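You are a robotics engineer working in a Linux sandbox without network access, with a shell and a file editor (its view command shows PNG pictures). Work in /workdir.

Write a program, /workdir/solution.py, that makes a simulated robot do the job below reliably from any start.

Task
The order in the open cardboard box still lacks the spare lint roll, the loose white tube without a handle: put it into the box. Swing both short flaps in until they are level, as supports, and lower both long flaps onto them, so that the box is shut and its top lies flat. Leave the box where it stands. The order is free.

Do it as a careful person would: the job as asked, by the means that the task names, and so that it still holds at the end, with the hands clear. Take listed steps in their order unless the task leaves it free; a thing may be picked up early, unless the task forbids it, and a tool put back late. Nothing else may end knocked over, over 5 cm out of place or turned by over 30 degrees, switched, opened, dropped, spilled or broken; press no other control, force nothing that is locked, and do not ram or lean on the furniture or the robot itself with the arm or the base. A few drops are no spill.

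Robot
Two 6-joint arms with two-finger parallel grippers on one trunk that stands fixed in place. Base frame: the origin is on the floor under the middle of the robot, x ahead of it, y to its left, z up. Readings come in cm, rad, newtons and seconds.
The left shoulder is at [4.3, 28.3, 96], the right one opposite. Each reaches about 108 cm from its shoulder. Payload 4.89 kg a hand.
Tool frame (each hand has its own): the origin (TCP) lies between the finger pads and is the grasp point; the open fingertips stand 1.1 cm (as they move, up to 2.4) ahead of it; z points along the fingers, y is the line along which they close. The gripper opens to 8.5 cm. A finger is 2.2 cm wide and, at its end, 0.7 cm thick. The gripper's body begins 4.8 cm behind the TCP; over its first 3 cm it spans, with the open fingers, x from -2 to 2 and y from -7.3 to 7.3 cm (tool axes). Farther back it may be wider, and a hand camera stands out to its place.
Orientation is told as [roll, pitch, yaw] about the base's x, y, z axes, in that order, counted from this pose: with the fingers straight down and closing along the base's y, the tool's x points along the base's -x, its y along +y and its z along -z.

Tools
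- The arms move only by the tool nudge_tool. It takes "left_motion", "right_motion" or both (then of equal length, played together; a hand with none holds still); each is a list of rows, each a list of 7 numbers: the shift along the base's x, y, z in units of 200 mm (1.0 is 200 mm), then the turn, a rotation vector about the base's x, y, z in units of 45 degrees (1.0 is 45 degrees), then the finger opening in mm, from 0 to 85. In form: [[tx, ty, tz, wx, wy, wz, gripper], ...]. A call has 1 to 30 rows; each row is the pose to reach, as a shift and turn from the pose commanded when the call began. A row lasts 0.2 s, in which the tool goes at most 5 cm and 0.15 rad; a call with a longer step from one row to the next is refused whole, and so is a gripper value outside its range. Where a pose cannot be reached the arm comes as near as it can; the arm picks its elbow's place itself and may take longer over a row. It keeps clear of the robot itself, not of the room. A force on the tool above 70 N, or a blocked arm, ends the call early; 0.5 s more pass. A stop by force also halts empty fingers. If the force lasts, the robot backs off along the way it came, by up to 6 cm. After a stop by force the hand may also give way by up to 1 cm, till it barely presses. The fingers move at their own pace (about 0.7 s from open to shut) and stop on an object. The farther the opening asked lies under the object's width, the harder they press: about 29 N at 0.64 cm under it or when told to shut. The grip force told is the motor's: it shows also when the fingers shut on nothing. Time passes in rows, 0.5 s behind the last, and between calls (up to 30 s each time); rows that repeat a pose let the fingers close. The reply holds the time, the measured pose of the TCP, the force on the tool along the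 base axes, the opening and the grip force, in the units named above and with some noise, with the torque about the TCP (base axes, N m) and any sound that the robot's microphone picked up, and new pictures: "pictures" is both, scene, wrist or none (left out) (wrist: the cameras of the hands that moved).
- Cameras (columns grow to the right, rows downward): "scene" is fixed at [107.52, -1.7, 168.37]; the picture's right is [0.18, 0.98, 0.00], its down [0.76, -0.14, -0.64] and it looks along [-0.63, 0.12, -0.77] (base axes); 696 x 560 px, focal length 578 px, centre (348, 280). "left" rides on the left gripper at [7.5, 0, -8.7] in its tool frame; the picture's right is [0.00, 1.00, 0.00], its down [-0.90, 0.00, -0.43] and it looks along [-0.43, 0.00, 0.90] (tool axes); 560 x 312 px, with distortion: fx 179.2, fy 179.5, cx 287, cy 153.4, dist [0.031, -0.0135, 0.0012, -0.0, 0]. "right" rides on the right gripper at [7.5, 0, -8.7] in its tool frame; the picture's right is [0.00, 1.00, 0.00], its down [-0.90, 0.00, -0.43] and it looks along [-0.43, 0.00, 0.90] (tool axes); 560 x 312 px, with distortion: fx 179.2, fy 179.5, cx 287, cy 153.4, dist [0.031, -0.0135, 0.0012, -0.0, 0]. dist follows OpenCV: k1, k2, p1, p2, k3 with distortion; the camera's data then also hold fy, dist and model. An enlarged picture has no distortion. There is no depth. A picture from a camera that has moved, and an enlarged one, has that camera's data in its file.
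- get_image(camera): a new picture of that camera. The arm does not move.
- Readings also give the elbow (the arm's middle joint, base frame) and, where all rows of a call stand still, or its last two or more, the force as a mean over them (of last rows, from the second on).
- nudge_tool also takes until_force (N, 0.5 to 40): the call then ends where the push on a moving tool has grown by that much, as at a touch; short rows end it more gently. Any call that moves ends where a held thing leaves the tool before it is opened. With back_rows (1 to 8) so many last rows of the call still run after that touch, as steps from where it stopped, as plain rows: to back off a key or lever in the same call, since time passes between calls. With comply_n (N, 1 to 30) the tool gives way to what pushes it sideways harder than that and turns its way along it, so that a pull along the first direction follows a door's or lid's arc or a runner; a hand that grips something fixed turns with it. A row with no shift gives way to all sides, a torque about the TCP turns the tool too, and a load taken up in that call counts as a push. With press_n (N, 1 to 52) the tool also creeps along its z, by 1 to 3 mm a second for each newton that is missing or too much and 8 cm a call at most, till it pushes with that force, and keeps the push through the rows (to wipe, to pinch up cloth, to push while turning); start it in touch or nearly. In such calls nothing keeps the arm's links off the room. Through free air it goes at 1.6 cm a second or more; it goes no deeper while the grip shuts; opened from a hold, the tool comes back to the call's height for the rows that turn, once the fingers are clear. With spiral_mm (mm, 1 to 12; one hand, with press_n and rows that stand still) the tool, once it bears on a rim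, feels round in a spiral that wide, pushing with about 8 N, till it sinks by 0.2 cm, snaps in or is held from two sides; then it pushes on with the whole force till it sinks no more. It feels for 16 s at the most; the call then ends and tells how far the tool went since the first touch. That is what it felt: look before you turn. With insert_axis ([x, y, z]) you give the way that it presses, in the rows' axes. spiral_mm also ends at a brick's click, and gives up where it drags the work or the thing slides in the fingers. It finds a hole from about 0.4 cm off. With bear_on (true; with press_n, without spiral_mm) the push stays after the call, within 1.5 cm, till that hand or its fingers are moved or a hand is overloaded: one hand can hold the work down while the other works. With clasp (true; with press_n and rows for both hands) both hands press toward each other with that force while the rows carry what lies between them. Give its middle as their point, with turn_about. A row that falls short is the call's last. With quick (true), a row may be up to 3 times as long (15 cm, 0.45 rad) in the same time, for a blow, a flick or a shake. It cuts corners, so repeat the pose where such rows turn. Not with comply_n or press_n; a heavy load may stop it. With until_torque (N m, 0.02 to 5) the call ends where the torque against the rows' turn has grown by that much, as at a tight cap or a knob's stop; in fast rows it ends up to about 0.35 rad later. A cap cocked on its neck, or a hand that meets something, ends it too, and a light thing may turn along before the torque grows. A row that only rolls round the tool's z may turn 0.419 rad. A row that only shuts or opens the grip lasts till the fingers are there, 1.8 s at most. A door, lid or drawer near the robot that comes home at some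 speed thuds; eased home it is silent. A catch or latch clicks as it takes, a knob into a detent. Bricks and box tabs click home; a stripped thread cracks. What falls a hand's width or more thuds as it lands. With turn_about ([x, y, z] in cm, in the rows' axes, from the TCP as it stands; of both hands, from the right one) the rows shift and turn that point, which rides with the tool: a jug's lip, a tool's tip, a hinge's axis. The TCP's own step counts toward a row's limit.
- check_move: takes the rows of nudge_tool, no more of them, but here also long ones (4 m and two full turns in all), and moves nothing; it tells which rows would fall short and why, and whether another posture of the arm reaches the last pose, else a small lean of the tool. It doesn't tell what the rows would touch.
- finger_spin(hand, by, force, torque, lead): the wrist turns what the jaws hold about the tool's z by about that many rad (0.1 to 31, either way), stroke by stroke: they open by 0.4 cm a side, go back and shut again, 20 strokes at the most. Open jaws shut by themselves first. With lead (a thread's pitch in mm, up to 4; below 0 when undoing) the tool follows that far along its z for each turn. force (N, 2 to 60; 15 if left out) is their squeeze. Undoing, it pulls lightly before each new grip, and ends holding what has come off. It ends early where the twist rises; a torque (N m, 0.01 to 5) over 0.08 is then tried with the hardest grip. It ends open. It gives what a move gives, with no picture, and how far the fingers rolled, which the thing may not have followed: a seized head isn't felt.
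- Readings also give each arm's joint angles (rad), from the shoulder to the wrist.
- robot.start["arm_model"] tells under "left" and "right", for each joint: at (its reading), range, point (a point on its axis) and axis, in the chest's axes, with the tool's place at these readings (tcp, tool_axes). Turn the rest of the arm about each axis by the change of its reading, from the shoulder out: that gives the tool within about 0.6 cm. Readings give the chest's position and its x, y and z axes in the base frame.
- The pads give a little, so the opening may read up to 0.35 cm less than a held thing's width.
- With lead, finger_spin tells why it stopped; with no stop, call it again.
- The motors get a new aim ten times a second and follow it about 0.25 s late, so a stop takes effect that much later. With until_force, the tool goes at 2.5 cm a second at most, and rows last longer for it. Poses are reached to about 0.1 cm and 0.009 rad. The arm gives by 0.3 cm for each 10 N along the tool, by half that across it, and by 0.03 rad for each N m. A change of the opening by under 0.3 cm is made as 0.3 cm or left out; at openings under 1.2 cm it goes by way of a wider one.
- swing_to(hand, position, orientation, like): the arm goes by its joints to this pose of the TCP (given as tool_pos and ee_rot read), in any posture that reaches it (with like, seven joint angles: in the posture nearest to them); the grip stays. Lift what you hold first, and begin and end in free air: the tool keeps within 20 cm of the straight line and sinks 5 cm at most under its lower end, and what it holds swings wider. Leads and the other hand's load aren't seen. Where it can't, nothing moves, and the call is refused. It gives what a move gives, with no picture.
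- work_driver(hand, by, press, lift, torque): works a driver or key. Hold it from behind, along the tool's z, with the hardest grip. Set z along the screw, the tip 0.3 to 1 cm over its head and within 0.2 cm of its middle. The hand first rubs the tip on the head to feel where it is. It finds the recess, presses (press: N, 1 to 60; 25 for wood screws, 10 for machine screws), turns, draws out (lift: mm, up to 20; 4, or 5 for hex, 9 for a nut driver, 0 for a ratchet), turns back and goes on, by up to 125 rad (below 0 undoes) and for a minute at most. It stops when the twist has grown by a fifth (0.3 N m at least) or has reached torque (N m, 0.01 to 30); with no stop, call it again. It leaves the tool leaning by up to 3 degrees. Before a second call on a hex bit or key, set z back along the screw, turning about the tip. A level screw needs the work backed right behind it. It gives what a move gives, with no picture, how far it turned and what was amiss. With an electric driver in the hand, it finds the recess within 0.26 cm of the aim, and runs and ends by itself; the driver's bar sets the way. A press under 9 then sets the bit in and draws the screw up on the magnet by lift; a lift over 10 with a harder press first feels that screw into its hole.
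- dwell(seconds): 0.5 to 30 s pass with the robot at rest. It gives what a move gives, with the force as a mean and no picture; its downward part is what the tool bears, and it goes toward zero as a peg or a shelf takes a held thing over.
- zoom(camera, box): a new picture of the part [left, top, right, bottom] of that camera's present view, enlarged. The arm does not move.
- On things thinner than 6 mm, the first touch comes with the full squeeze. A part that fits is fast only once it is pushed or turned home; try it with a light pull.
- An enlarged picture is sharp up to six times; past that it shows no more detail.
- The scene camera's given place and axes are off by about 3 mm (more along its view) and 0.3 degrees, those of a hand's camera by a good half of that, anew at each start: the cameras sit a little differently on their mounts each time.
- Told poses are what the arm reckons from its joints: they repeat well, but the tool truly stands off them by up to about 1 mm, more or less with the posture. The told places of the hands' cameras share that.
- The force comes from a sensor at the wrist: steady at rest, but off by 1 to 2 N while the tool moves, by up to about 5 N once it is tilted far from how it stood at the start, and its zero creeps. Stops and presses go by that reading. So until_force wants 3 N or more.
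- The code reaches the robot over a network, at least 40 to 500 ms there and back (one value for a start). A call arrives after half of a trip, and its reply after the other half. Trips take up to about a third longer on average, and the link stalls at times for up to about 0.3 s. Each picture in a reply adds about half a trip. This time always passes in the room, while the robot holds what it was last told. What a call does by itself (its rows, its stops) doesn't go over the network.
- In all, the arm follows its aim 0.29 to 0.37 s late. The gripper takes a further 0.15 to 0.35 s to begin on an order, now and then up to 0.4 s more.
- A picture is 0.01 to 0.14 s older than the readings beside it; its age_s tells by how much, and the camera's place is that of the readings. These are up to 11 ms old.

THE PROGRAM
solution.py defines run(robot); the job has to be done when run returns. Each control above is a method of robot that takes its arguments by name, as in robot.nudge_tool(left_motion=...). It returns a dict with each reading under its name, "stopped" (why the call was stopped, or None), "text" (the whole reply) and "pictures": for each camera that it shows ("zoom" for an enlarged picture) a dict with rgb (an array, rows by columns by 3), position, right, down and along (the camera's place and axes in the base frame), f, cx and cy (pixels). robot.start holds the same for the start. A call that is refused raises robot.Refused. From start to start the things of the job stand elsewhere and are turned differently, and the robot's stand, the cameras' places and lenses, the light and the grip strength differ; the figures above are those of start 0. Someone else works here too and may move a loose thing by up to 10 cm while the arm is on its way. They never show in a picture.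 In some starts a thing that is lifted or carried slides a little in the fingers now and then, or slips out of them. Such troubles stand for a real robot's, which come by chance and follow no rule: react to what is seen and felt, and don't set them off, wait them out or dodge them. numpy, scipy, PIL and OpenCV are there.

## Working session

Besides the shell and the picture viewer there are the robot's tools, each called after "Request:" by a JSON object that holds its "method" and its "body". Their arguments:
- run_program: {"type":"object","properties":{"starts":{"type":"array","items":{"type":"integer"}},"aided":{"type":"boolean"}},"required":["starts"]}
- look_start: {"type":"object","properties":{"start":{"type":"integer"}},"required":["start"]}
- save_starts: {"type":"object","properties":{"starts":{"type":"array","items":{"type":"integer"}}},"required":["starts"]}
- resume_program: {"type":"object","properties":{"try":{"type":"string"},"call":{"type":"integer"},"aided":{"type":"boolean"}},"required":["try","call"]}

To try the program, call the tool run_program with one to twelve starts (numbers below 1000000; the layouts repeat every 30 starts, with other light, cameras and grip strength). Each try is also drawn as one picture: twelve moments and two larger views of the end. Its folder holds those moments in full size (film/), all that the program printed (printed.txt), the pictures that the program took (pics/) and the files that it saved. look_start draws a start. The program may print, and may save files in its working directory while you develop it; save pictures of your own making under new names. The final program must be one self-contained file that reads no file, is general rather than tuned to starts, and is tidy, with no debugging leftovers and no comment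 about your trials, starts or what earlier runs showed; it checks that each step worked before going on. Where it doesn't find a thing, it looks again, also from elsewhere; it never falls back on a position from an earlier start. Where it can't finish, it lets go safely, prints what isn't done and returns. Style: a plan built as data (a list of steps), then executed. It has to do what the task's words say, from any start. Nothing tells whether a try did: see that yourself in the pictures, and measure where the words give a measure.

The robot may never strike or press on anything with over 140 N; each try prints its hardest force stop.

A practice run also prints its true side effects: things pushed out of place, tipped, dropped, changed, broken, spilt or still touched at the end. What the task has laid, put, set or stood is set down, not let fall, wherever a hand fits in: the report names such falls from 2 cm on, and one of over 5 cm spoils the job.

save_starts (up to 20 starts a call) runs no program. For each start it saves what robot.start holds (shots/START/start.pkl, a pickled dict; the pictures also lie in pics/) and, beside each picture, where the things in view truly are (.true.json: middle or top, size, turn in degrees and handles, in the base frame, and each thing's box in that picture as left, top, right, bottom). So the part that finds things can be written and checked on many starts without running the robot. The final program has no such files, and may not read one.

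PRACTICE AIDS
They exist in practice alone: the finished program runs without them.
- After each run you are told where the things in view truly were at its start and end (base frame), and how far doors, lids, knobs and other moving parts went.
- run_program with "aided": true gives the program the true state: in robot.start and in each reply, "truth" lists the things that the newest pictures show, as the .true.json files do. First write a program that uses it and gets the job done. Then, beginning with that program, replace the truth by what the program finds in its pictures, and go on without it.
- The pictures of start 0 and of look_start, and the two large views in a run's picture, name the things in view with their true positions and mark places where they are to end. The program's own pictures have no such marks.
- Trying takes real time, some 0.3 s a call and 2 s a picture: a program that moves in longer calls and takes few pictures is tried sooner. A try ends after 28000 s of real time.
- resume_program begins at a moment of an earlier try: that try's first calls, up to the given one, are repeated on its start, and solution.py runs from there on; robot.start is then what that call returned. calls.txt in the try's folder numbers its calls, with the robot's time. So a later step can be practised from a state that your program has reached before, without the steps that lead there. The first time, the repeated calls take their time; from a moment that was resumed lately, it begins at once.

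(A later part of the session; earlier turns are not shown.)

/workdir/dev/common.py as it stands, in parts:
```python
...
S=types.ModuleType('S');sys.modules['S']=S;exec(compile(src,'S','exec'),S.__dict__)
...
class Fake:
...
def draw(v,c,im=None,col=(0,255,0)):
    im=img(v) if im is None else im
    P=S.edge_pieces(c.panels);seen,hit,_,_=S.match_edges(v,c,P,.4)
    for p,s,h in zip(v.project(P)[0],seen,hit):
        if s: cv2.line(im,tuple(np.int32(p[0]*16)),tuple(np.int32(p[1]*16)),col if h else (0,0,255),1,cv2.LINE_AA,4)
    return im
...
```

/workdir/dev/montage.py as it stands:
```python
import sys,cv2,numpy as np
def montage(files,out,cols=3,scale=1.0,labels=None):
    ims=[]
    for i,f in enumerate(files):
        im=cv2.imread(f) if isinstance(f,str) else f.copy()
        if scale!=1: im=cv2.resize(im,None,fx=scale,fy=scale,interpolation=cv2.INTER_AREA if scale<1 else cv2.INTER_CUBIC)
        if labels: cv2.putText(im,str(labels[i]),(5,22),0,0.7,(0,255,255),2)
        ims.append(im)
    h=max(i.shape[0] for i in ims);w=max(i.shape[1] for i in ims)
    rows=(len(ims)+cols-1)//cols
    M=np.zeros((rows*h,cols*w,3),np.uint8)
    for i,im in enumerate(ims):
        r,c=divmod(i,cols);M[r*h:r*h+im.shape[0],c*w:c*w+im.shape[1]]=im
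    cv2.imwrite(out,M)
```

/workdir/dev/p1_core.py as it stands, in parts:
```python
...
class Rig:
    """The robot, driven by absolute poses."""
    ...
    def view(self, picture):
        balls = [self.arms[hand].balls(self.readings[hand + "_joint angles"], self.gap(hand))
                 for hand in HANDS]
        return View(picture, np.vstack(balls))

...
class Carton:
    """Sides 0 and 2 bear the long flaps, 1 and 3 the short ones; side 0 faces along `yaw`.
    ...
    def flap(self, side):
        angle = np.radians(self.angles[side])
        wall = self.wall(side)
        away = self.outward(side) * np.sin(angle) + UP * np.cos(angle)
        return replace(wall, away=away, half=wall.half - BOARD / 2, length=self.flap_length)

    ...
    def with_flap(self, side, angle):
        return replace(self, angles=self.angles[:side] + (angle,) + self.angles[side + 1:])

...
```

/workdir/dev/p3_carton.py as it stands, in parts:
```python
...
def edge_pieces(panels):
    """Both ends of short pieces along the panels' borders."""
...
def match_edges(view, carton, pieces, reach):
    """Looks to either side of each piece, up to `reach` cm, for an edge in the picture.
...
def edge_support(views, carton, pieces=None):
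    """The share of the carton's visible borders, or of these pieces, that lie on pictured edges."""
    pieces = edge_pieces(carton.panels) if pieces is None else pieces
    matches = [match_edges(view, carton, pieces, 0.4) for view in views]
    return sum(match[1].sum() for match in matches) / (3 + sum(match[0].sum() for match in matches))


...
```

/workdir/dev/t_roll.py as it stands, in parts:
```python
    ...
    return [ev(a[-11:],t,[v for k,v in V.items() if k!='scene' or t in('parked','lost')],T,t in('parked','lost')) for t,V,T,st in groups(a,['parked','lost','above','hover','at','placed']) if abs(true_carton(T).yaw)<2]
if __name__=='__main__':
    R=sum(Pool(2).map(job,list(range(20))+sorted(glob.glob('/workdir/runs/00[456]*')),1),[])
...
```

```bash
cd /workdir && for i in 44 42; do echo == $i; cut -c1-170 runs/009_start$i/out.txt | sed 's/Roll(centre=array//; s/, axis=array//'; done
```

```text
== 44
     cands [('U', 0.71, [75.2, -31.9, 79.1]), ('L', 0.55, [84.9, -46.6, 76.9]), ('L', 0.49, [85.2, -73.7, 76.7])]
search t 12.1 n 7  -> ([ 75.2, -31.9,  79.1])([0., 0., 1.])) 
push_flap t 40.9 n 12 (3,) -> True [ 63.7  11.9  95.1  -0.1  31.2  40.6  21.2  15.2   3.4   7.5   6.9 -90. ]
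inspect_carton t 43.9 n 16  -> None [ 63.7  11.9  95.1  -0.1  31.2  40.6  21.2  15.2 -90.    7.5   4.  -90. ]
     cands [('U', 0.67, [75.1, -31.9, 79.0]), ('L', 0.49, [95.7, -35.7, 76.0]), ('L', 0.49, [50.6, 58.0, 75.7])]
search t 43.9 n 19  -> ([ 75.1, -31.9,  79. ])([0., 0., 1.])) 
     cands [('U', 0.95, [74.7, -32.4, 78.9]), ('L', 0.67, [85.3, -45.4, 76.6]), ('L', 0.5, [85.9, -37.0, 75.9])]
look_near t 56.7 n 21  -> ([ 74.7, -32.4,  78.9])([0., 0., 1.])) 
     cands [('U', 0.94, [74.7, -32.4, 79.1]), ('L', 0.48, [85.9, -37.1, 76.3]), ('L', 0.41, [77.9, -33.3, 76.5])]
look_near t 62.9 n 23  -> ([ 74.7, -32.4,  79.1])([0., 0., 1.])) 
     cands [('U', 0.87, [74.8, -32.3, 79.2]), ('L', 0.65, [77.9, -31.2, 77.0]), ('L', 0.42, [77.1, -34.4, 76.4])]
look_near t 67.5 n 25  -> ([ 74.8, -32.3,  79.2])([0., 0., 1.])) 
take t 70.9 n 26  -> ([ 74.7, -32.4,  79.1])([0., 0., 1.])) 
== 42
     cands [('U', 0.91, [64.0, -38.8, 78.7]), ('L', 0.68, [80.9, -37.0, 75.2]), ('L', 0.54, [80.2, -46.1, 76.8])]
search t 11.2 n 7  -> ([ 64. , -38.8,  78.7])([0., 0., 1.])) 
push_flap t 39.2 n 12 (3,) -> True [ 59.1  12.2  95.1  -0.2  31.2  40.3  21.3  15.2   3.1   7.4   7.3 -90. ]
inspect_carton t 42.2 n 16  -> None [ 59.1  12.2  95.1  -0.2  31.2  40.3  21.3  15.2   6.    8.    8.  -90. ]
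     cands [('U', 0.89, [64.0, -38.9, 78.9]), ('U', 0.55, [91.1, -36.5, 78.3]), ('L', 0.51, [67.1, 4.0, 78.1])]
search t 42.2 n 19  -> ([ 64. , -38.9,  78.9])([0., 0., 1.])) 
     cands [('U', 0.97, [64.1, -38.9, 78.9]), ('L', 0.49, [81.0, -37.1, 75.9]), ('L', 0.34, [64.1, -39.0, 75.1])]
look_near t 54.9 n 21  -> ([ 64.1, -38.9,  78.9])([0., 0., 1.])) 
     cands [('U', 0.97, [64.1, -39.0, 78.8]), ('L', 0.65, [81.0, -37.6, 76.4]), ('L', 0.4, [65.1, -38.8, 76.4])]
look_near t 60.7 n 23  -> ([ 64.1, -39. ,  78.8])([0., 0., 1.])) 
     cands [('U', 0.93, [64.0, -38.9, 78.9]), ('L', 0.69, [66.7, -40.0, 77.1]), ('L', 0.47, [73.5, -39.6, 74.7])]
look_near t 65.2 n 25  -> ([ 64. , -38.9,  78.9])([0., 0., 1.])) 
take t 68.3 n 26  -> ([ 64.1, -39. ,  78.8])([0., 0., 1.])) 
!  stop: deliver 27 72.0 [64.06, -39.01, 107.24] stopped in row 9 (right hand): the held thing left the tool; the commanded pose 
!   deliver 27 72.0 heard thud
deliver t 73.8 n 28  -> (False, False) 
inspect_carton t 77.4 n 32  -> None [ 59.1  12.2  95.1  -0.2  31.2  40.3  21.3  15.2   4.    8.    6.  -90. ]
     cands [('L', 0.88, [61.7, -45.9, 76.3]), ('U', 0.55, [91.0, -36.3, 78.4]), ('L', 0.51, [67.0, 4.4, 78.4])]
search t 77.4 n 35  -> ([ 61.7, -45.9,  76.3])([0.3, 0.9, 0. ])) 
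     cands [('L', 0.99, [61.6, -45.9, 76.3]), ('L', 0.61, [47.8, -51.5, 77.6]), ('L', 0.43, [47.5, -36.4, 76.8])]
look_near t 89.5 n 37  -> ([ 61.6, -45.9,  76.3])([0.3, 1. , 0. ])) 
     cands [('L', 0.98, [61.8, -45.5, 76.1]), ('U', 0.59, [47.1, -35.7, 79.5]), ('L', 0.48, [47.3, -49.5, 75.9])]
look_near t 95.0 n 39  -> ([ 61.8, -45.5,  76.1])([0.3, 1. , 0. ])) 
     cands [('L', 0.7, [61.9, -45.0, 76.0]), ('U', 0.54, [61.0, -48.9, 79.6]), ('L', 0.48, [46.9, -49.8, 75.2])]
look_near t 99.5 n 41  -> None 
     cands [('L', 0.99, [61.5, -45.9, 76.3]), ('L', 0.6, [47.7, -51.2, 77.4]), ('L', 0.42, [47.5, -33.7, 76.7])]
look_near t 102.2 n 43  -> ([ 61.5, -45.9,  76.3])([0.3, 1. , 0. ])) 
     cands [('L', 0.98, [61.6, -46.0, 76.5]), ('U', 0.58, [46.8, -35.4, 79.0]), ('L', 0.47, [47.5, -49.6, 75.9])]
look_near t 107.8 n 45  -> ([ 61.6, -46. ,  76.5])([0.3, 0.9, 0. ])) 
     cands [('L', 0.8, [61.6, -46.1, 76.0]), ('U', 0.52, [60.6, -48.9, 79.3]), ('L', 0.43, [48.1, -51.4, 76.7])]
look_near t 112.2 n 47  -> ([ 61.6, -46.1,  76. ])([0.3, 1. , 0. ])) 
take t 115.1 n 48  -> ([ 61.6, -46. ,  76.5])([0.3, 0.9, 0. ])) 
!  stop: deliver 49 118.3 [61.56, -45.96, 88.21] stopped in row 5 (right hand): the held thing left the tool; the commanded pose 
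deliver t 122.4 n 51  -> (False, False) 
inspect_carton t 126.6 n 55  -> None [ 59.1  12.2  95.1  -0.2  31.2  40.3  21.3  15.2   6.    8.    8.  -90. ]
     cands [('L', 0.88, [61.8, -45.5, 76.4]), ('U', 0.56, [91.0, -36.3, 78.4]), ('L', 0.51, [67.1, 4.0, 78.1])]
search t 126.6 n 58  -> ([ 61.8, -45.5,  76.4])([0.4, 0.9, 0. ])) 
     cands [('L', 0.99, [61.7, -45.4, 76.3]), ('L', 0.55, [47.5, -50.7, 76.5]), ('L', 0.43, [47.6, -48.1, 76.9])]
look_near t 139.0 n 60  -> ([ 61.7, -45.4,  76.3])([0.3, 0.9, 0. ])) 
     cands [('L', 0.97, [61.9, -45.0, 76.0]), ('U', 0.59, [47.1, -35.3, 79.5]), ('L', 0.44, [47.7, -49.3, 76.3])]
look_near t 144.8 n 62  -> ([ 61.9, -45. ,  76. ])([0.3, 0.9, 0. ])) 
     cands [('L', 0.7, [62.0, -44.6, 76.3]), ('U', 0.52, [60.8, -48.2, 79.0]), ('L', 0.44, [47.9, -50.2, 76.2])]
look_near t 149.3 n 64  -> None 
     cands [('L', 0.99, [61.7, -45.3, 76.2]), ('L', 0.62, [47.6, -50.7, 76.9]), ('L', 0.42, [47.3, -35.5, 76.2])]
look_near t 151.9 n 66  -> ([ 61.7, -45.3,  76.2])([0.3, 0.9, 0. ])) 
     cands [('L', 0.98, [61.7, -45.6, 76.4]), ('U', 0.54, [47.1, -35.4, 79.5]), ('L', 0.42, [48.2, -49.4, 77.4])]
look_near t 157.5 n 68  -> ([ 61.7, -45.6,  76.4])([0.3, 1. , 0. ])) 
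     cands [('L', 0.75, [61.8, -45.3, 75.8]), ('U', 0.49, [61.0, -48.3, 79.1]), ('L', 0.44, [48.3, -51.1, 76.7])]
look_near t 161.9 n 70  -> None 
     cands [('L', 0.99, [61.7, -45.3, 76.2]), ('L', 0.6, [47.7, -51.3, 77.4]), ('L', 0.41, [47.7, -34.0, 77.1])]
look_near t 164.7 n 72  -> ([ 61.7, -45.3,  76.2])([0.3, 0.9, 0. ])) 
     cands [('L', 0.98, [61.7, -45.6, 76.2]), ('U', 0.58, [46.8, -35.0, 79.1]), ('U', 0.49, [47.8, -36.6, 79.6])]
look_near t 170.4 n 74  -> ([ 61.7, -45.6,  76.2])([0.3, 1. , 0. ])) 
     cands [('L', 0.72, [61.6, -45.5, 76.3]), ('U', 0.49, [61.0, -48.3, 79.1]), ('L', 0.44, [48.0, -50.8, 76.3])]
look_near t 175.0 n 76  -> None 
     cands [('L', 0.99, [61.7, -45.3, 76.2]), ('L', 0.6, [47.8, -51.3, 77.5]), ('L', 0.42, [47.6, -34.0, 76.9])]
look_near t 177.8 n 78  -> ([ 61.7, -45.3,  76.2])([0.3, 0.9, 0. ])) 
     cands [('L', 0.98, [61.8, -45.5, 76.2]), ('U', 0.58, [46.9, -35.1, 79.1]), ('L', 0.42, [48.2, -49.4, 77.4])]
look_near t 183.3 n 80  -> ([ 61.8, -45.5,  76.2])([0.3, 1. , 0. ])) 
     cands [('L', 0.75, [61.6, -45.6, 76.2]), ('U', 0.5, [60.8, -48.2, 78.8]), ('L', 0.44, [48.4, -51.0, 76.6])]
look_near t 187.9 n 82  -> None 
take t 192.0 n 84  -> None 
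inspect_carton t 195.8 n 88  -> None [ 59.1  12.2  95.1  -0.2  31.2  40.3  21.3  15.2   4.    8.    8.  -90. ]
     cands [('L', 0.88, [61.8, -45.5, 76.3]), ('L', 0.51, [67.1, 4.2, 78.2]), ('L', 0.48, [84.0, -36.0, 76.4])]
search t 195.8 n 91  -> ([ 61.8, -45.5,  76.3])([0.4, 0.9, 0. ])) 
     cands [('L', 0.99, [61.7, -45.4, 76.3]), ('L', 0.56, [47.5, -50.8, 76.7]), ('L', 0.42, [47.4, -36.0, 76.7])]
look_near t 208.6 n 93  -> ([ 61.7, -45.4,  76.3])([0.3, 0.9, 0. ])) 
     cands [('L', 0.98, [61.9, -45.0, 76.0]), ('U', 0.59, [47.0, -35.2, 79.3]), ('L', 0.43, [48.0, -49.5, 76.7])]
look_near t 214.1 n 95  -> ([ 61.9, -45. ,  76. ])([0.3, 0.9, 0. ])) 
     cands [('L', 0.67, [62.0, -44.6, 76.0]), ('U', 0.52, [60.6, -48.3, 79.8]), ('L', 0.44, [47.6, -50.1, 76.0])]
look_near t 218.7 n 97  -> None 
     cands [('L', 0.99, [61.7, -45.4, 76.3]), ('L', 0.59, [47.4, -50.6, 76.5]), ('L', 0.39, [47.3, -33.1, 76.0])]
look_near t 221.4 n 99  -> ([ 61.7, -45.4,  76.3])([0.3, 0.9, 0. ])) 
     cands [('L', 0.98, [61.6, -45.5, 76.5]), ('U', 0.59, [47.0, -35.3, 79.3]), ('L', 0.44, [47.6, -49.3, 76.1])]
look_near t 226.9 n 101  -> ([ 61.6, -45.5,  76.5])([0.3, 0.9, 0. ])) 
     cands [('L', 0.78, [61.8, -45.4, 76.1]), ('U', 0.52, [60.6, -48.2, 79.1]), ('L', 0.43, [47.7, -50.7, 76.2])]
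look_near t 231.3 n 103  -> ([ 61.8, -45.4,  76.1])([0.3, 1. , 0. ])) 
take t 234.6 n 104  -> ([ 61.6, -45.5,  76.5])([0.3, 0.9, 0. ])) 
     cands [('L', 0.91, [65.2, 16.7, 78.4]), ('L', 0.54, [70.7, 6.2, 77.7]), ('L', 0.54, [50.1, 3.1, 78.7])]
look_near t 281.0 n 116  -> ([65.2, 16.7, 78.4])([-0.7,  0.7,  0. ])) 
deliver t 284.8 n 117  -> (True, True) 
!   push_flap 124 309.8 heard thud
push_flap t 312.2 n 126 (1,) -> True [ 59.1  12.2  95.2  -0.2  31.2  40.3  21.3  15.2   6.  -90.    8.  -90. ]
inspect_carton t 315.3 n 130  -> None [ 59.1  12.2  95.2  -0.2  31.2  40.3  21.3  15.2   6.  -90.    8.  -90. ]
push_flap t 340.2 n 135 (0,) -> True [ 59.1  12.2  95.1  -0.2  31.2  40.3  21.3  15.2 -90.  -90.    8.  -90. ]
inspect_carton t 343.6 n 139  -> None [ 59.1  12.2  95.1  -0.2  31.2  40.3  21.3  15.2 -90.  -90.    8.  -90. ]
push_flap t 367.2 n 144 (2,) -> True [ 59.1  12.2  95.2  -0.2  31.2  40.3  21.3  15.2 -90.  -90.  -90.  -90. ]
inspect_carton t 370.6 n 148  -> None [ 59.1  12.2  95.2  -0.2  31.2  40.3  21.3  15.2 -90.  -90.  -90.  -90. ]
```

```bash
cd /workdir && for i in 63; do echo == $i; cut -c1-170 runs/009_start$i/out.txt | sed 's/Roll(centre=array//; s/, axis=array//' | grep -v inspect; done; for i in 49 77; do grep push_flap runs/009_start$i/out.txt | cut -c1-60; done
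```

```text
== 63
     cands [('U', 0.87, [64.8, -48.3, 78.8]), ('L', 0.51, [83.4, -30.4, 76.6]), ('L', 0.49, [80.6, -42.0, 76.2])]
search t 11.3 n 7  -> ([ 64.8, -48.3,  78.8])([0., 0., 1.])) 
push_flap t 39.7 n 12 (3,) -> True [ 58.7  16.8  95.    0.1  31.1  40.5  21.3  15.3   4.1   6.8   5.6 -90. ]
     cands [('U', 0.88, [64.8, -48.3, 78.8]), ('L', 0.48, [67.2, 8.3, 77.9]), ('L', 0.48, [70.7, 11.4, 77.5])]
search t 42.9 n 19  -> ([ 64.8, -48.3,  78.8])([0., 0., 1.])) 
     cands [('U', 0.95, [64.6, -48.0, 78.9]), ('L', 0.61, [80.3, -42.1, 76.1]), ('L', 0.42, [79.8, -37.3, 76.3])]
look_near t 56.5 n 21  -> ([ 64.6, -48. ,  78.9])([0., 0., 1.])) 
     cands [('U', 0.97, [64.7, -47.9, 78.9]), ('L', 0.53, [80.9, -41.9, 76.0]), ('L', 0.45, [65.3, -48.0, 77.2])]
look_near t 62.5 n 23  -> ([ 64.7, -47.9,  78.9])([0., 0., 1.])) 
     cands [('U', 0.94, [64.7, -47.8, 78.8]), ('L', 0.66, [67.4, -48.9, 77.2]), ('L', 0.38, [62.1, -57.9, 75.5])]
look_near t 67.3 n 25  -> ([ 64.7, -47.8,  78.8])([0., 0., 1.])) 
take t 70.5 n 26  -> ([ 64.7, -47.9,  78.9])([0., 0., 1.])) 
!  stop: deliver 27 73.6 [64.66, -47.97, 98.56] stopped in row 7 (right hand): the held thing left the tool; the commanded pose 
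deliver t 75.9 n 28  -> (False, False) 
     cands [('U', 0.86, [65.1, -48.1, 78.8]), ('L', 0.49, [67.3, 8.4, 77.7]), ('L', 0.49, [70.5, 11.1, 77.7])]
search t 80.6 n 35  -> ([ 65.1, -48.1,  78.8])([0., 0., 1.])) 
     cands [('U', 0.95, [64.9, -47.8, 78.8]), ('L', 0.61, [80.1, -42.2, 76.6]), ('L', 0.42, [80.1, -37.5, 75.8])]
look_near t 94.3 n 37  -> ([ 64.9, -47.8,  78.8])([0., 0., 1.])) 
     cands [('U', 0.97, [65.0, -47.8, 78.9]), ('L', 0.54, [80.7, -41.8, 76.3]), ('L', 0.44, [66.3, -48.2, 76.2])]
look_near t 100.3 n 39  -> ([ 65. , -47.8,  78.9])([0., 0., 1.])) 
     cands [('U', 0.92, [65.0, -47.7, 78.7]), ('L', 0.67, [67.6, -48.6, 77.4]), ('L', 0.38, [75.7, -48.4, 76.1])]
look_near t 105.2 n 41  -> ([ 65. , -47.7,  78.7])([0., 0., 1.])) 
take t 108.7 n 42  -> ([ 65. , -47.8,  78.9])([0., 0., 1.])) 
!  stop: deliver 44 114.8 [61.55, -29.48, 106.95] stopped in row 8 (right hand): the held thing left the tool; the commanded pose 
!   deliver 44 114.8 heard thud
deliver t 116.9 n 45  -> (False, False) 
     cands [('U', 0.86, [62.5, -35.1, 78.8]), ('L', 0.48, [67.4, 8.3, 77.7]), ('L', 0.48, [70.7, 11.3, 77.5])]
search t 120.7 n 52  -> ([ 62.5, -35.1,  78.8])([0., 0., 1.])) 
     cands [('U', 0.96, [62.5, -34.9, 78.8]), ('L', 0.42, [47.2, -39.1, 76.9]), ('L', 0.4, [47.0, -46.2, 76.0])]
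look_near t 133.3 n 54  -> ([ 62.5, -34.9,  78.8])([0., 0., 1.])) 
     cands [('U', 0.97, [62.5, -34.8, 78.8]), ('L', 0.64, [79.9, -32.9, 76.9]), ('L', 0.45, [63.4, -35.1, 76.7])]
look_near t 139.0 n 56  -> ([ 62.5, -34.8,  78.8])([0., 0., 1.])) 
     cands [('U', 0.92, [62.4, -34.9, 79.0]), ('L', 0.67, [65.0, -34.0, 77.4]), ('L', 0.42, [65.1, -36.8, 75.9])]
look_near t 143.7 n 58  -> ([ 62.4, -34.9,  79. ])([0., 0., 1.])) 
take t 146.9 n 59  -> ([ 62.5, -34.8,  78.8])([0., 0., 1.])) 
     cands [('U', 0.7, [63.8, 22.0, 80.6]), ('L', 0.51, [70.9, 23.9, 77.2]), ('L', 0.45, [46.8, 23.2, 78.9])]
look_near t 180.4 n 70  -> ([63.8, 22. , 80.6])([0., 0., 1.])) 
deliver t 184.1 n 71  -> (True, True) 
push_flap t 212.0 n 80 (1,) -> True [ 58.7  16.8  95.1   0.1  31.1  40.5  21.3  15.3   4.  -90.    6.  -90. ]
push_flap t 241.3 n 89 (0,) -> True [ 58.7  16.8  95.1   0.1  31.1  40.5  21.3  15.3 -90.  -90.    8.  -90. ]
push_flap t 269.6 n 98 (2,) -> True [ 58.7  16.8  95.1   0.1  31.1  40.5  21.3  15.3 -90.  -90.  -90.  -90. ]
push_flap t 37.9 n 12 (3,) -> True [ 63.9   7.   95.1  -0.3 
push_flap t 127.3 n 47 (1,) -> True [ 63.9   7.   95.1  -0.3
push_flap t 155.5 n 56 (0,) -> True [ 63.9   7.   95.   -0.3
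push_flap t 170.4 n 63 (2,) -> False [ 63.9   7.   95.   -0.
push_flap t 196.5 n 72 (2,) -> True [ 63.9   7.   95.   -0.3
push_flap t 38.3 n 12 (3,) -> True [ 59.   11.9  95.1   0.2 
push_flap t 116.9 n 45 (1,) -> False [ 59.   11.9  95.1   0.
push_flap t 141.6 n 54 (1,) -> True [ 59.   11.9  95.1   0.2
!   push_flap 61 166.3 heard thud
push_flap t 168.8 n 63 (0,) -> True [ 59.   11.9  95.1   0.2
push_flap t 196.8 n 72 (2,) -> True [ 59.   11.9  95.1   0.2
```

```bash
cd /workdir && cat dev/common.py dev/sheet.py; nproc; du -sh runs; df -h . | tail -1
```

```text
import pickle,json,glob,sys,time,types,numpy as np,cv2
from montage import montage
import os
src=''.join(open(f).read() for f in sorted(glob.glob('/workdir/dev/p[0-9]_*.py')))
S=types.ModuleType('S');sys.modules['S']=S;exec(compile(src,'S','exec'),S.__dict__)
NAMES=['back','left','front','right']
def true_carton(T):
    p=np.array([T[n+' flap']['pivot'] for n in NAMES]); c=p.mean(0); d=p[1]-p[3]
    return S.Carton(c[0],c[1],p[0][2],np.degrees(np.arctan2(-d[0],d[1])),angles=tuple(T[n+' flap']['now'] for n in NAMES))
class Fake:
    def __init__(s,st): s.start=st
def shot(i):
    d=pickle.load(open(f'/workdir/shots/{i}/start.pkl','rb'));T={}
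    for c in ['scene','left','right']:
        for t in json.load(open(f'/workdir/shots/{i}/pics/000_{c}.true.json'))['things']: T[t['name'].replace('dispatch carton ','')]=t
    rig=S.Rig(Fake(d))
    return [rig.view(d['pictures'][c]) for c in ('scene','left','right')],T
def groups(run,tags=None):
    L=pickle.load(open(run+'/log.pkl','rb'));out=[]
    for e in L:
        key=(e['tag'],tuple(np.round(np.array(e['state']['left_tool_pos']+e['state']['right_tool_pos']))))
        if not out or out[-1][0]!=key: out.append([key,[]])
        out[-1][1].append(e)
    for key,es in out:
        if tags and key[0] not in tags: continue
        V={}
        for e in es:
            rig=S.Rig(Fake(e['state']))
            for c,p in e['pictures'].items(): V[c]=rig.view(p)
        yield key[0],V,es[-1]['truth'],es[-1]['state']
def img(v,k=1):
    im=np.clip(np.exp(v.colour)-12,0,255)[...,::-1].astype(np.uint8).copy(); im[~v.free]=im[~v.free]//2+np.array([60,0,0],np.uint8); return im
def draw(v,c,im=None,col=(0,255,0)):
    im=img(v) if im is None else im
    P=S.edge_pieces(c.panels);seen,hit,_,_=S.match_edges(v,c,P,.4)
    for p,s,h in zip(v.project(P)[0],seen,hit):
        if s: cv2.line(im,tuple(np.int32(p[0]*16)),tuple(np.int32(p[1]*16)),col if h else (0,0,255),1,cv2.LINE_AA,4)
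    return im
def vec(c): return np.array([c.x,c.y,c.rim,c.yaw,c.width,c.length,c.table,c.flap_length,*c.angles])
np.set_printoptions(precision=2,suppress=True,linewidth=200,legacy='1.25')
def drawroll(v,r,im,col=(0,255,0)):
    a=r.axis;u=S.unit(np.cross(a,[.3,.4,.8]));w=np.cross(a,u);t=np.linspace(0,6.3,24)[:,None]
    P=np.vstack([r.centre+a*h+2.35*(u*np.cos(t)+w*np.sin(t)) for h in(-5,5)])
    px=v.project(P)[0]
    if abs(px).max()<3000: cv2.polylines(im,[cv2.convexHull(np.int32(px*16))],True,col,1,cv2.LINE_AA,4)
    return im
def rep(F,c):
    F=sorted(F,key=lambda f:-f[1])
    good=[f for f in F if np.linalg.norm(f[0].centre-c)<2.0]; bad=[f for f in F if np.linalg.norm(f[0].centre-c)>=2.0]
    f=lambda x,o:'%s %.2f %s'%('U' if x[0].upright else 'L',x[1],(x[0].centre-o).round(1))
    return ('ok  ' if good and good[0] is F[0] else 'BAD ')+(f(good[0],c) if good else '-')+' | '+(f(bad[0],0) if bad else '-')
import sys,pickle;sys.path.insert(0,'dev')
from montage import *
run=sys.argv[1];tags=sys.argv[2].split(',')
L=pickle.load(open(f'runs/{run}/log.pkl','rb'))
ims=[];lab=[]
for e in L:
    for c,p in e['pictures'].items():
        if c!='scene' and (e['tag'] in tags or e['tag']+':'+c[0] in tags): ims.append(p['rgb'][...,::-1].copy());lab.append(e['tag']+' '+c)
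montage(ims,'pics/m0.png',3,1.0,lab)
2
1.3G	runs
/dev/vda        252G  2.7G   79G   4% /
```

```bash
cd /workdir/dev && cat >> common.py <<'EOF'
def mk(v): return S.Carton(*v[:8],tuple(v[8:]))
def looks(run,tags=None):
    """consecutive pictures of one look: tag, views, carton as known, state"""
    L=pickle.load(open(run+'/log.pkl','rb'));out=[]
    for e in L:
        cams=list(e['pictures'])
        key=(e['tag'],e['state']['t'])
        if not out or out[-1][0]!=key or any(c in x['pictures'] for x in out[-1][1] for c in cams): out.append([key,[]])
        out[-1][1].append(e)
    for key,es in out:
        if tags and key[0] not in tags: continue
        V={}
        for e in es:
            rig=S.Rig(Fake(e['state']))
            for c,p in e['pictures'].items(): V[c]=rig.view(p)
        yield key[0],V,es[-1]['carton'] and mk(es[-1]['carton']),es[-1]['state']
EOF
cat > t_flap.py <<'EOF'
from common import *
def curve(views,carton,side):
    angles=np.arange(-90,61,2);sup=[]
    for a in angles:
        trial=carton.with_flap(side,a)
        e1,fe,e2,_=np.split(S.edge_pieces([trial.flap(side)]),4)
        sup.append(S.edge_support(views,trial,np.vstack([e1,fe,fe,e2])))
    return angles,np.array(sup)
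R=[]
for run in sorted(glob.glob('/workdir/runs/00[789]_*')):
    for k,(tag,V,c,st) in enumerate(looks(run,['inspect_carton'])):
        for side in range(4):
            if side%2 and -90 in c.angles[::2]: continue
            a,s=curve(list(V.values()),c,side)
            R.append((run[-7:],k,side,c.angles[side],s))
pickle.dump(R,open('flapcurves.pkl','wb'))
EOF
time python3 t_flap.py; python3 - <<'EOF'
import pickle,numpy as np
R=pickle.load(open('/workdir/dev/flapcurves.pkl','rb'));A=np.arange(-90,61,2)
for side in range(4):
    up=[r for r in R if r[2]==side and r[3]!=-90]; dn=[r for r in R if r[2]==side and r[3]==-90]
    f=lambda x:np.percentile(x,[0,5,50,95,100]).round(2) if len(x) else None
    print(side,'UP n',len(up),'peak',f([r[4][40:55].max() for r in up]),'level',f([r[4][:5].max() for r in up]),'other',f([r[4][5:38].max() for r in up]),'diff',f([r[4][40:55].max()-r[4][:5].max() for r in up]))
    print(side,'DN n',len(dn),'peak',f([r[4][5:].max() for r in dn]),'level',f([r[4][:5].max() for r in dn]),'diff',f([r[4][5:].max()-r[4][:5].max() for r in dn]))
EOF
```

```text
0 UP n 52 peak [0.49 0.62 0.81 0.88 0.94] level [0.08 0.11 0.25 0.35 0.38] other [0.19 0.22 0.29 0.4  0.44] diff [0.19 0.39 0.55 0.67 0.8 ]
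0 DN n 45 peak [0.33 0.33 0.44 0.57 0.6 ] level [0.48 0.55 0.67 0.83 0.85] diff [-0.43 -0.39 -0.24 -0.    0.02]
1 UP n 30 peak [0.57 0.67 0.85 0.93 0.93] level [0.28 0.29 0.37 0.43 0.44] other [0.28 0.28 0.34 0.45 0.5 ] diff [0.15 0.32 0.48 0.61 0.65]
1 DN n 22 peak [0.33 0.35 0.43 0.53 0.61] level [0.45 0.48 0.56 0.69 0.7 ] diff [-0.32 -0.26 -0.15 -0.01  0.03]
2 UP n 75 peak [0.66 0.72 0.85 0.92 0.94] level [0.01 0.13 0.28 0.62 0.69] other [0.13 0.15 0.25 0.44 0.49] diff [0.09 0.19 0.54 0.74 0.79]
2 DN n 22 peak [0.38 0.42 0.46 0.56 0.59] level [0.4  0.41 0.56 0.73 0.79] diff [-0.35 -0.29 -0.11  0.06  0.06]
3 UP n 1 peak [0.56 0.56 0.56 0.56 0.56] level [0.42 0.42 0.42 0.42 0.42] other [0.39 0.39 0.39 0.39 0.39] diff [0.15 0.15 0.15 0.15 0.15]
3 DN n 51 peak [0.33 0.35 0.44 0.57 0.59] level [0.41 0.43 0.58 0.72 0.74] diff [-0.36 -0.28 -0.14  0.01  0.18]
real	2m26.449s
user	2m46.012s
sys	0m1.128s
```

```bash
cd /workdir/dev && python3 - <<'EOF'
from common import *
R=pickle.load(open('flapcurves.pkl','rb'));A=np.arange(-90,61,2)
for r in R:
    s=r[4]
    if r[3]!=-90 and (s[40:55].max()<0.66 or s[40:55].max()-s[:5].max()<0.16): print('UP',r[:4],s[40:55].max().round(2),s[:5].max().round(2),A[s.argmax()])
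    if r[3]==-90 and (s[5:].max()-s[:5].max()>0.04): print('DN',r[:4],s[5:].max().round(2),s[:5].max().round(2),A[s.argmax()])
tag,V,c,st=next(looks('/workdir/runs/009_start44',['inspect_carton']))
montage([draw(v,c) for v in V.values()],'../pics/m0.png',2,1.3,list(V))
EOF
```

```text
DN ('_start0', 3, 2, -90.0) 0.49 0.44 8
UP ('_start3', 0, 0, 3.469450816667378) 0.66 0.3 6
UP ('_start3', 0, 1, 6.956482762457235) 0.63 0.32 10
UP ('_start3', 1, 0, 6.0) 0.66 0.25 6
DN ('_start3', 3, 2, -90.0) 0.47 0.43 8
DN ('start31', 0, 3, -90.0) 0.59 0.41 18
UP ('start31', 1, 3, 18.0) 0.56 0.42 18
DN ('start31', 3, 2, -90.0) 0.46 0.4 10
UP ('start39', 0, 0, 4.701283183953119) 0.63 0.29 4
UP ('start39', 1, 0, 6.0) 0.61 0.15 6
UP ('tart107', 2, 2, 8.0) 0.68 0.59 8
UP ('start44', 0, 0, 3.3859776218236695) 0.49 0.3 6
UP ('start44', 0, 1, 7.503153789595021) 0.57 0.42 16
UP ('start45', 1, 0, 4.0) 0.62 0.1 6
DN ('start48', 3, 2, -90.0) 0.53 0.47 8
```

View /workdir/pics/m0.png

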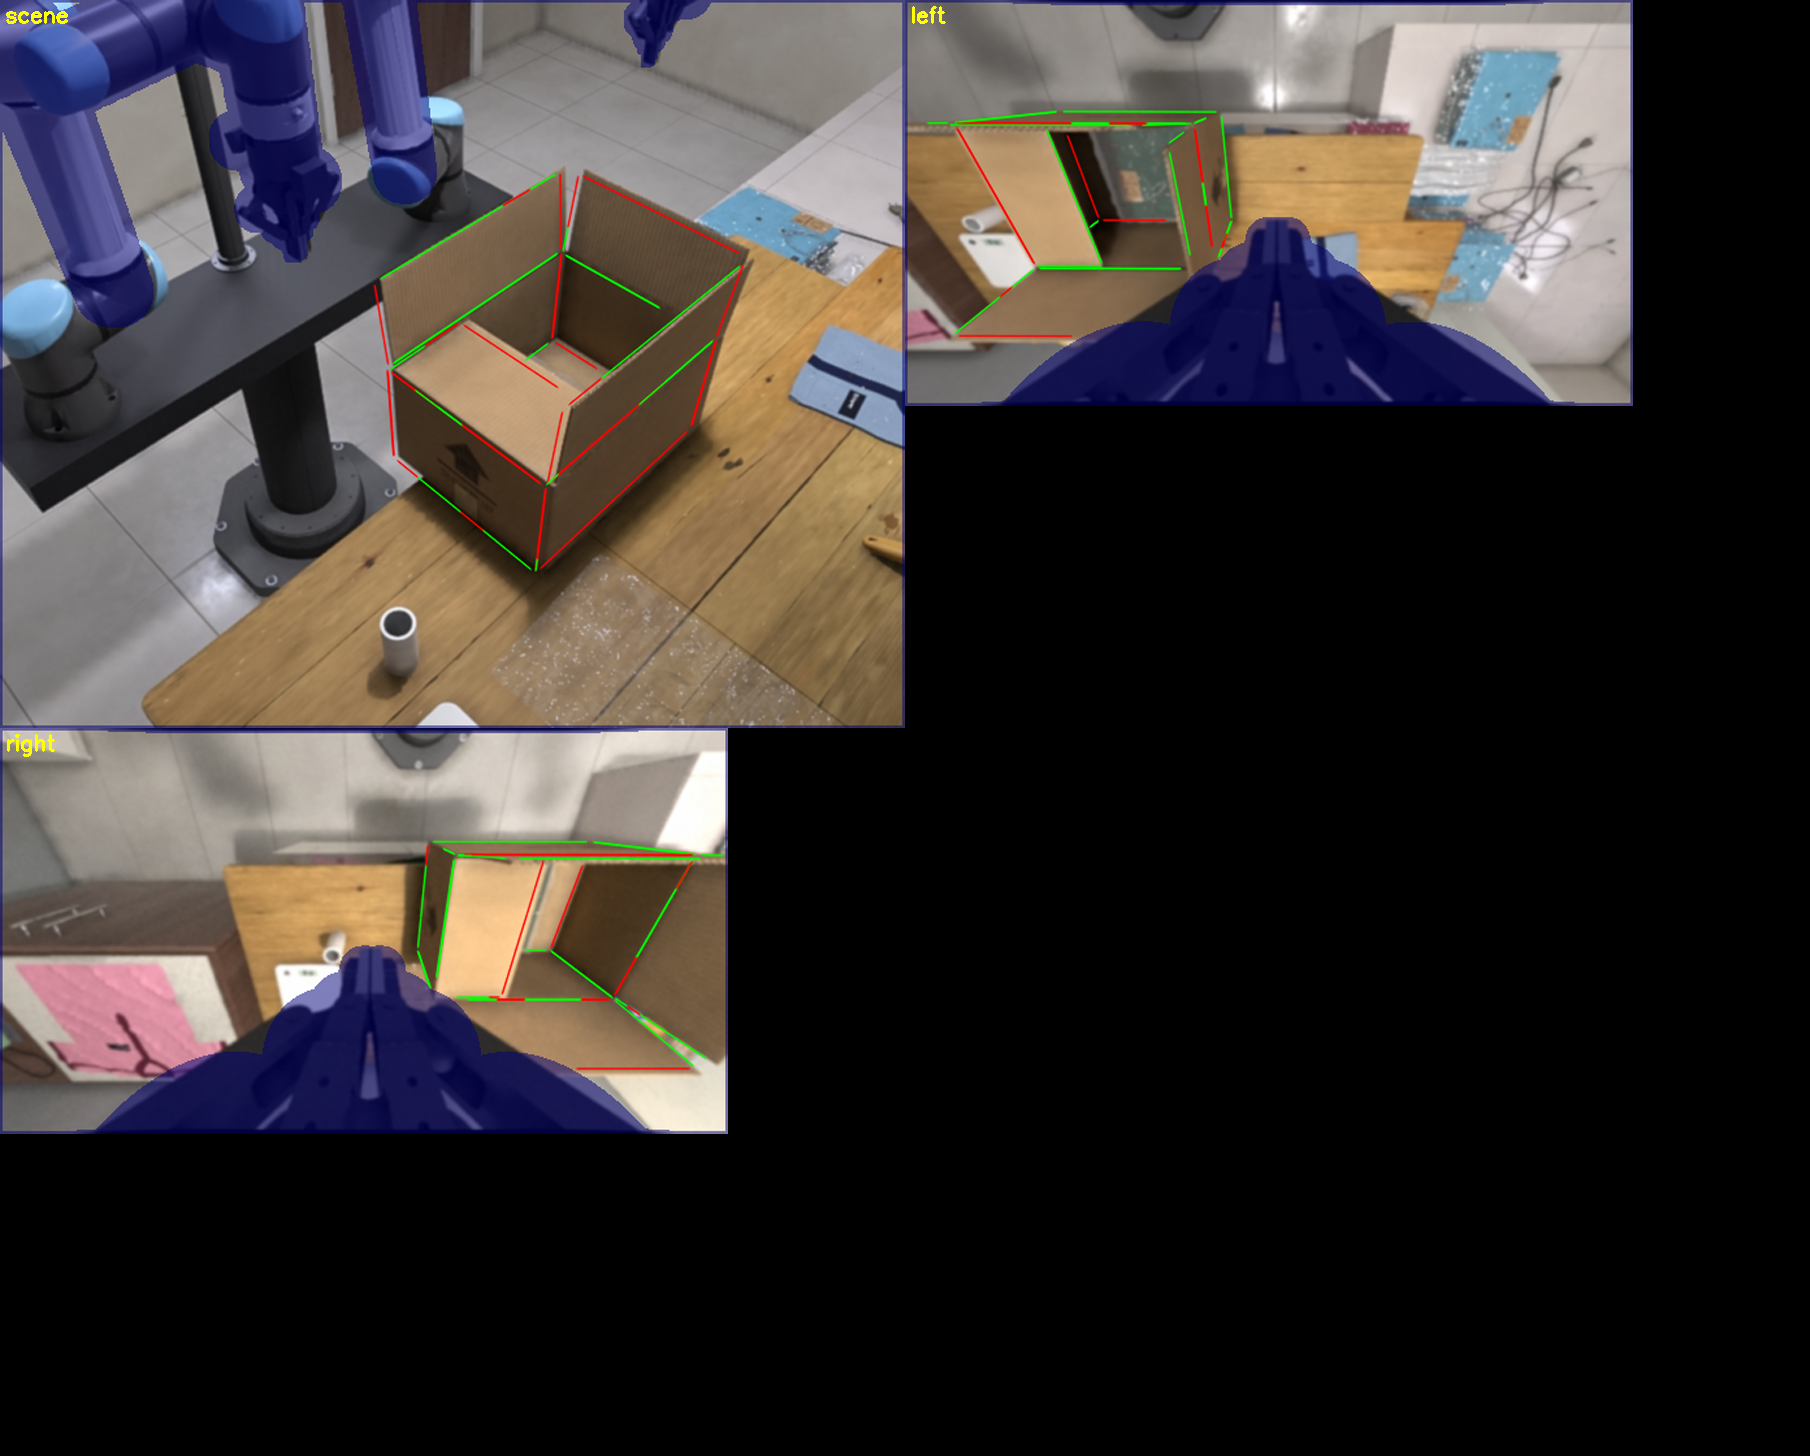

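```bash
cd /workdir && grep -E 'inspect|push' runs/008_start31/out.txt | cut -c1-140; python3 - <<'EOF'
import pickle,collections
R=pickle.load(open('/workdir/dev/flapcurves.pkl','rb'))
print(collections.Counter((r[0]) for r in R))
print([r[1:4] for r in R if r[0]=='start31'])
L=pickle.load(open('/workdir/runs/008_start31/log.pkl','rb'))
print([(e['tag'],e['state']['t'],list(e['pictures'])) for e in L])
EOF
```

```text
push_flap t 40.4 n 12 (3,) -> True [ 64.   12.   95.1  -0.2  31.2  40.7  21.2  15.1   4.1   7.1   6.7 -90. ]
inspect_carton t 43.5 n 16  -> None [ 64.   12.   95.1  -0.2  31.2  40.7  21.2  15.1   6.    8.    6.  -90. ]
push_flap t 136.7 n 47 (1,) -> True [ 64.   12.   95.1  -0.2  31.2  40.7  21.2  15.1   6.  -90.    6.   18. ]
inspect_carton t 139.8 n 51  -> None [ 64.   12.   95.1  -0.2  31.2  40.7  21.2  15.1   6.  -90.    6.  -90. ]
push_flap t 165.9 n 56 (0,) -> True [ 64.   12.   95.1  -0.2  31.2  40.7  21.2  15.1 -90.  -90.    6.  -90. ]
inspect_carton t 169.4 n 60  -> None [ 64.   12.   95.1  -0.2  31.2  40.7  21.2  15.1 -90.  -90.    6.  -90. ]
push_flap t 193.6 n 65 (2,) -> True [ 64.   12.   95.1  -0.2  31.2  40.7  21.2  15.1 -90.  -90.  -90.  -90. ]
inspect_carton t 197.2 n 69  -> None [ 64.   12.   95.1  -0.2  31.2  40.7  21.2  15.1 -90.  -90.  -90.  -90. ]
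Counter({'start42': 24, 'start63': 20, 'start35': 16, 'start77': 16, 'start49': 14, '_start0': 12, 'start17': 12, '_start3': 12, 'start31': 12, 'start32': 12, 'start34': 12, 'start36': 12, 'start37': 12, 'start38': 12, 'start39': 12, 'start40': 12, 'start41': 12, 'tart107': 12, 'start43': 12, 'start45': 12, 'start46': 12, 'start48': 12, 'start44': 4})
[(0, 0, 4.139128981632536), (0, 1, 7.083231212678689), (0, 2, 6.707385030064771), (0, 3, -90.0), (1, 0, 6.0), (1, 1, -90.0), (1, 2, 6.0), (1, 3, 18.0), (2, 0, -90.0), (2, 2, 6.0), (3, 0, -90.0), (3, 2, -90.0)]
[('start', 0.0, ['scene', 'right', 'left']), ('start', 12.1, ['left']), ('start', 12.1, ['right']), ('search', 12.1, ['scene']), ('search', 12.1, ['left']), ('search', 12.1, ['right']), ('inspect_carton', 43.5, ['scene']), ('inspect_carton', 43.5, ['left']), ('inspect_carton', 43.5, ['right']), ('search', 43.5, ['scene']), ('search', 43.5, ['left']), ('search', 43.5, ['right']), ('look_near', 56.9, ['right']), ('look_near', 62.7, ['right']), ('look_near', 67.6, ['right']), ('look_near', 104.6, ['right']), ('start', 111.7, ['scene']), ('start', 111.7, ['left']), ('start', 111.7, ['right']), ('inspect_carton', 139.8, ['scene']), ('inspect_carton', 139.8, ['left']), ('inspect_carton', 139.8, ['right']), ('inspect_carton', 169.4, ['scene']), ('inspect_carton', 169.4, ['left']), ('inspect_carton', 169.4, ['right']), ('inspect_carton', 197.2, ['scene']), ('inspect_carton', 197.2, ['left']), ('inspect_carton', 197.2, ['right'])]
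```

```bash
cd /workdir/dev && cat > t_flap.py <<'EOF'
from common import *
from multiprocessing import Pool
cv2.setNumThreads(1)
def one(run):
    R=[]
    for k,(tag,V,c,st) in enumerate(looks(run,['inspect_carton','start'])):
        if st['t']<30: continue
        views=list(V.values())
        c=S.replace(c,angles=tuple(-90. if (i==3 or a==-90) else a for i,a in enumerate(c.angles)))
        for side in range(4):
            if side%2 and -90 in c.angles[::2]: continue
            M=[]
            for a in np.arange(-90,61,2):
                trial=c.with_flap(side,a);P=S.edge_pieces([trial.flap(side)])[:18]
                M.append([[S.match_edges(v,trial,P,reach)[:2] for v in views] for reach in (.4,.65,.9)])
            R.append((run[-7:],k,side,c.angles[side],np.array(M)))
    return R
if __name__=='__main__':
    with Pool(2) as p: R=sum(p.map(one,sorted(glob.glob('/workdir/runs/00[789]_*')),1),[])
    pickle.dump(R,open('flapcurves.pkl','wb'))
EOF
time OMP_NUM_THREADS=1 OPENBLAS_NUM_THREADS=1 python3 t_flap.py; cat > t_flap2.py <<'EOF'
import pickle,numpy as np
R=pickle.load(open('/workdir/dev/flapcurves.pkl','rb'));A=np.arange(-90,61,2)
f=lambda x:np.percentile(x,[0,2,50,98,100]).round(2) if len(x) else None
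for ri,reach in enumerate((.4,.65,.9)):
  for we,wf in ((1,2),(1,4),(0,2)):
    w=np.repeat([we,wf,we],6)
    up=[];dn=[];upw=[]
    for r in R:
        M=r[4][:,ri]  # angle, view, (seen,hit), piece
        s=(M[:,:,1]*w).sum((1,2))/(3+(M[:,:,0]*w).sum((1,2)))
        if r[3]==-90: dn.append(s[4:].max()-s[:4].max())
        else:
            near=abs(A-r[3])<=7
            up.append(s[near].max()-s[:4].max()); upw.append(s[~near].max()-s[near].max())
    print(reach,we,wf,'raised-level when up',f(up),' wrong-known when up',f(upw),' when down',f(dn))
EOF
python3 t_flap2.py
```

```text
0.4 1 2 raised-level when up [0.04 0.19 0.54 0.77 0.82]  wrong-known when up [-0.63 -0.6  -0.4  -0.07  0.11]  when down [-0.43 -0.38 -0.15  0.07  0.18]
0.4 1 4 raised-level when up [-0.03  0.19  0.64  0.81  0.84]  wrong-known when up [-0.65 -0.63 -0.41 -0.03  0.16]  when down [-0.41 -0.37 -0.11  0.13  0.3 ]
0.4 0 2 raised-level when up [-0.2   0.04  0.73  0.89  0.89]  wrong-known when up [-0.66 -0.66 -0.32  0.1   0.21]  when down [-0.48 -0.31 -0.03  0.31  0.42]
0.65 1 2 raised-level when up [0.01 0.04 0.5  0.66 0.75]  wrong-known when up [-0.59 -0.55 -0.39 -0.02  0.01]  when down [-0.49 -0.45 -0.19  0.05  0.18]
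0.65 1 4 raised-level when up [-0.02  0.05  0.63  0.77  0.82]  wrong-known when up [-0.61 -0.57 -0.4  -0.02  0.02]  when down [-0.48 -0.39 -0.17  0.16  0.32]
0.65 0 2 raised-level when up [-0.2  -0.03  0.76  0.89  0.89]  wrong-known when up [-0.66 -0.64 -0.26  0.05  0.2 ]  when down [-0.46 -0.29 -0.06  0.46  0.51]
0.9 1 2 raised-level when up [-0.02 -0.01  0.47  0.6   0.64]  wrong-known when up [-0.51 -0.47 -0.33  0.01  0.02]  when down [-0.49 -0.41 -0.25 -0.02  0.09]
0.9 1 4 raised-level when up [-0.01 -0.01  0.61  0.73  0.77]  wrong-known when up [-0.59 -0.54 -0.35  0.01  0.08]  when down [-0.49 -0.45 -0.26  0.06  0.25]
0.9 0 2 raised-level when up [-0.05 -0.03  0.73  0.89  0.89]  wrong-known when up [-0.66 -0.6  -0.26  0.03  0.29]  when down [-0.52 -0.46 -0.17  0.35  0.46]
real	3m34.479s
user	7m0.938s
sys	0m1.919s
```

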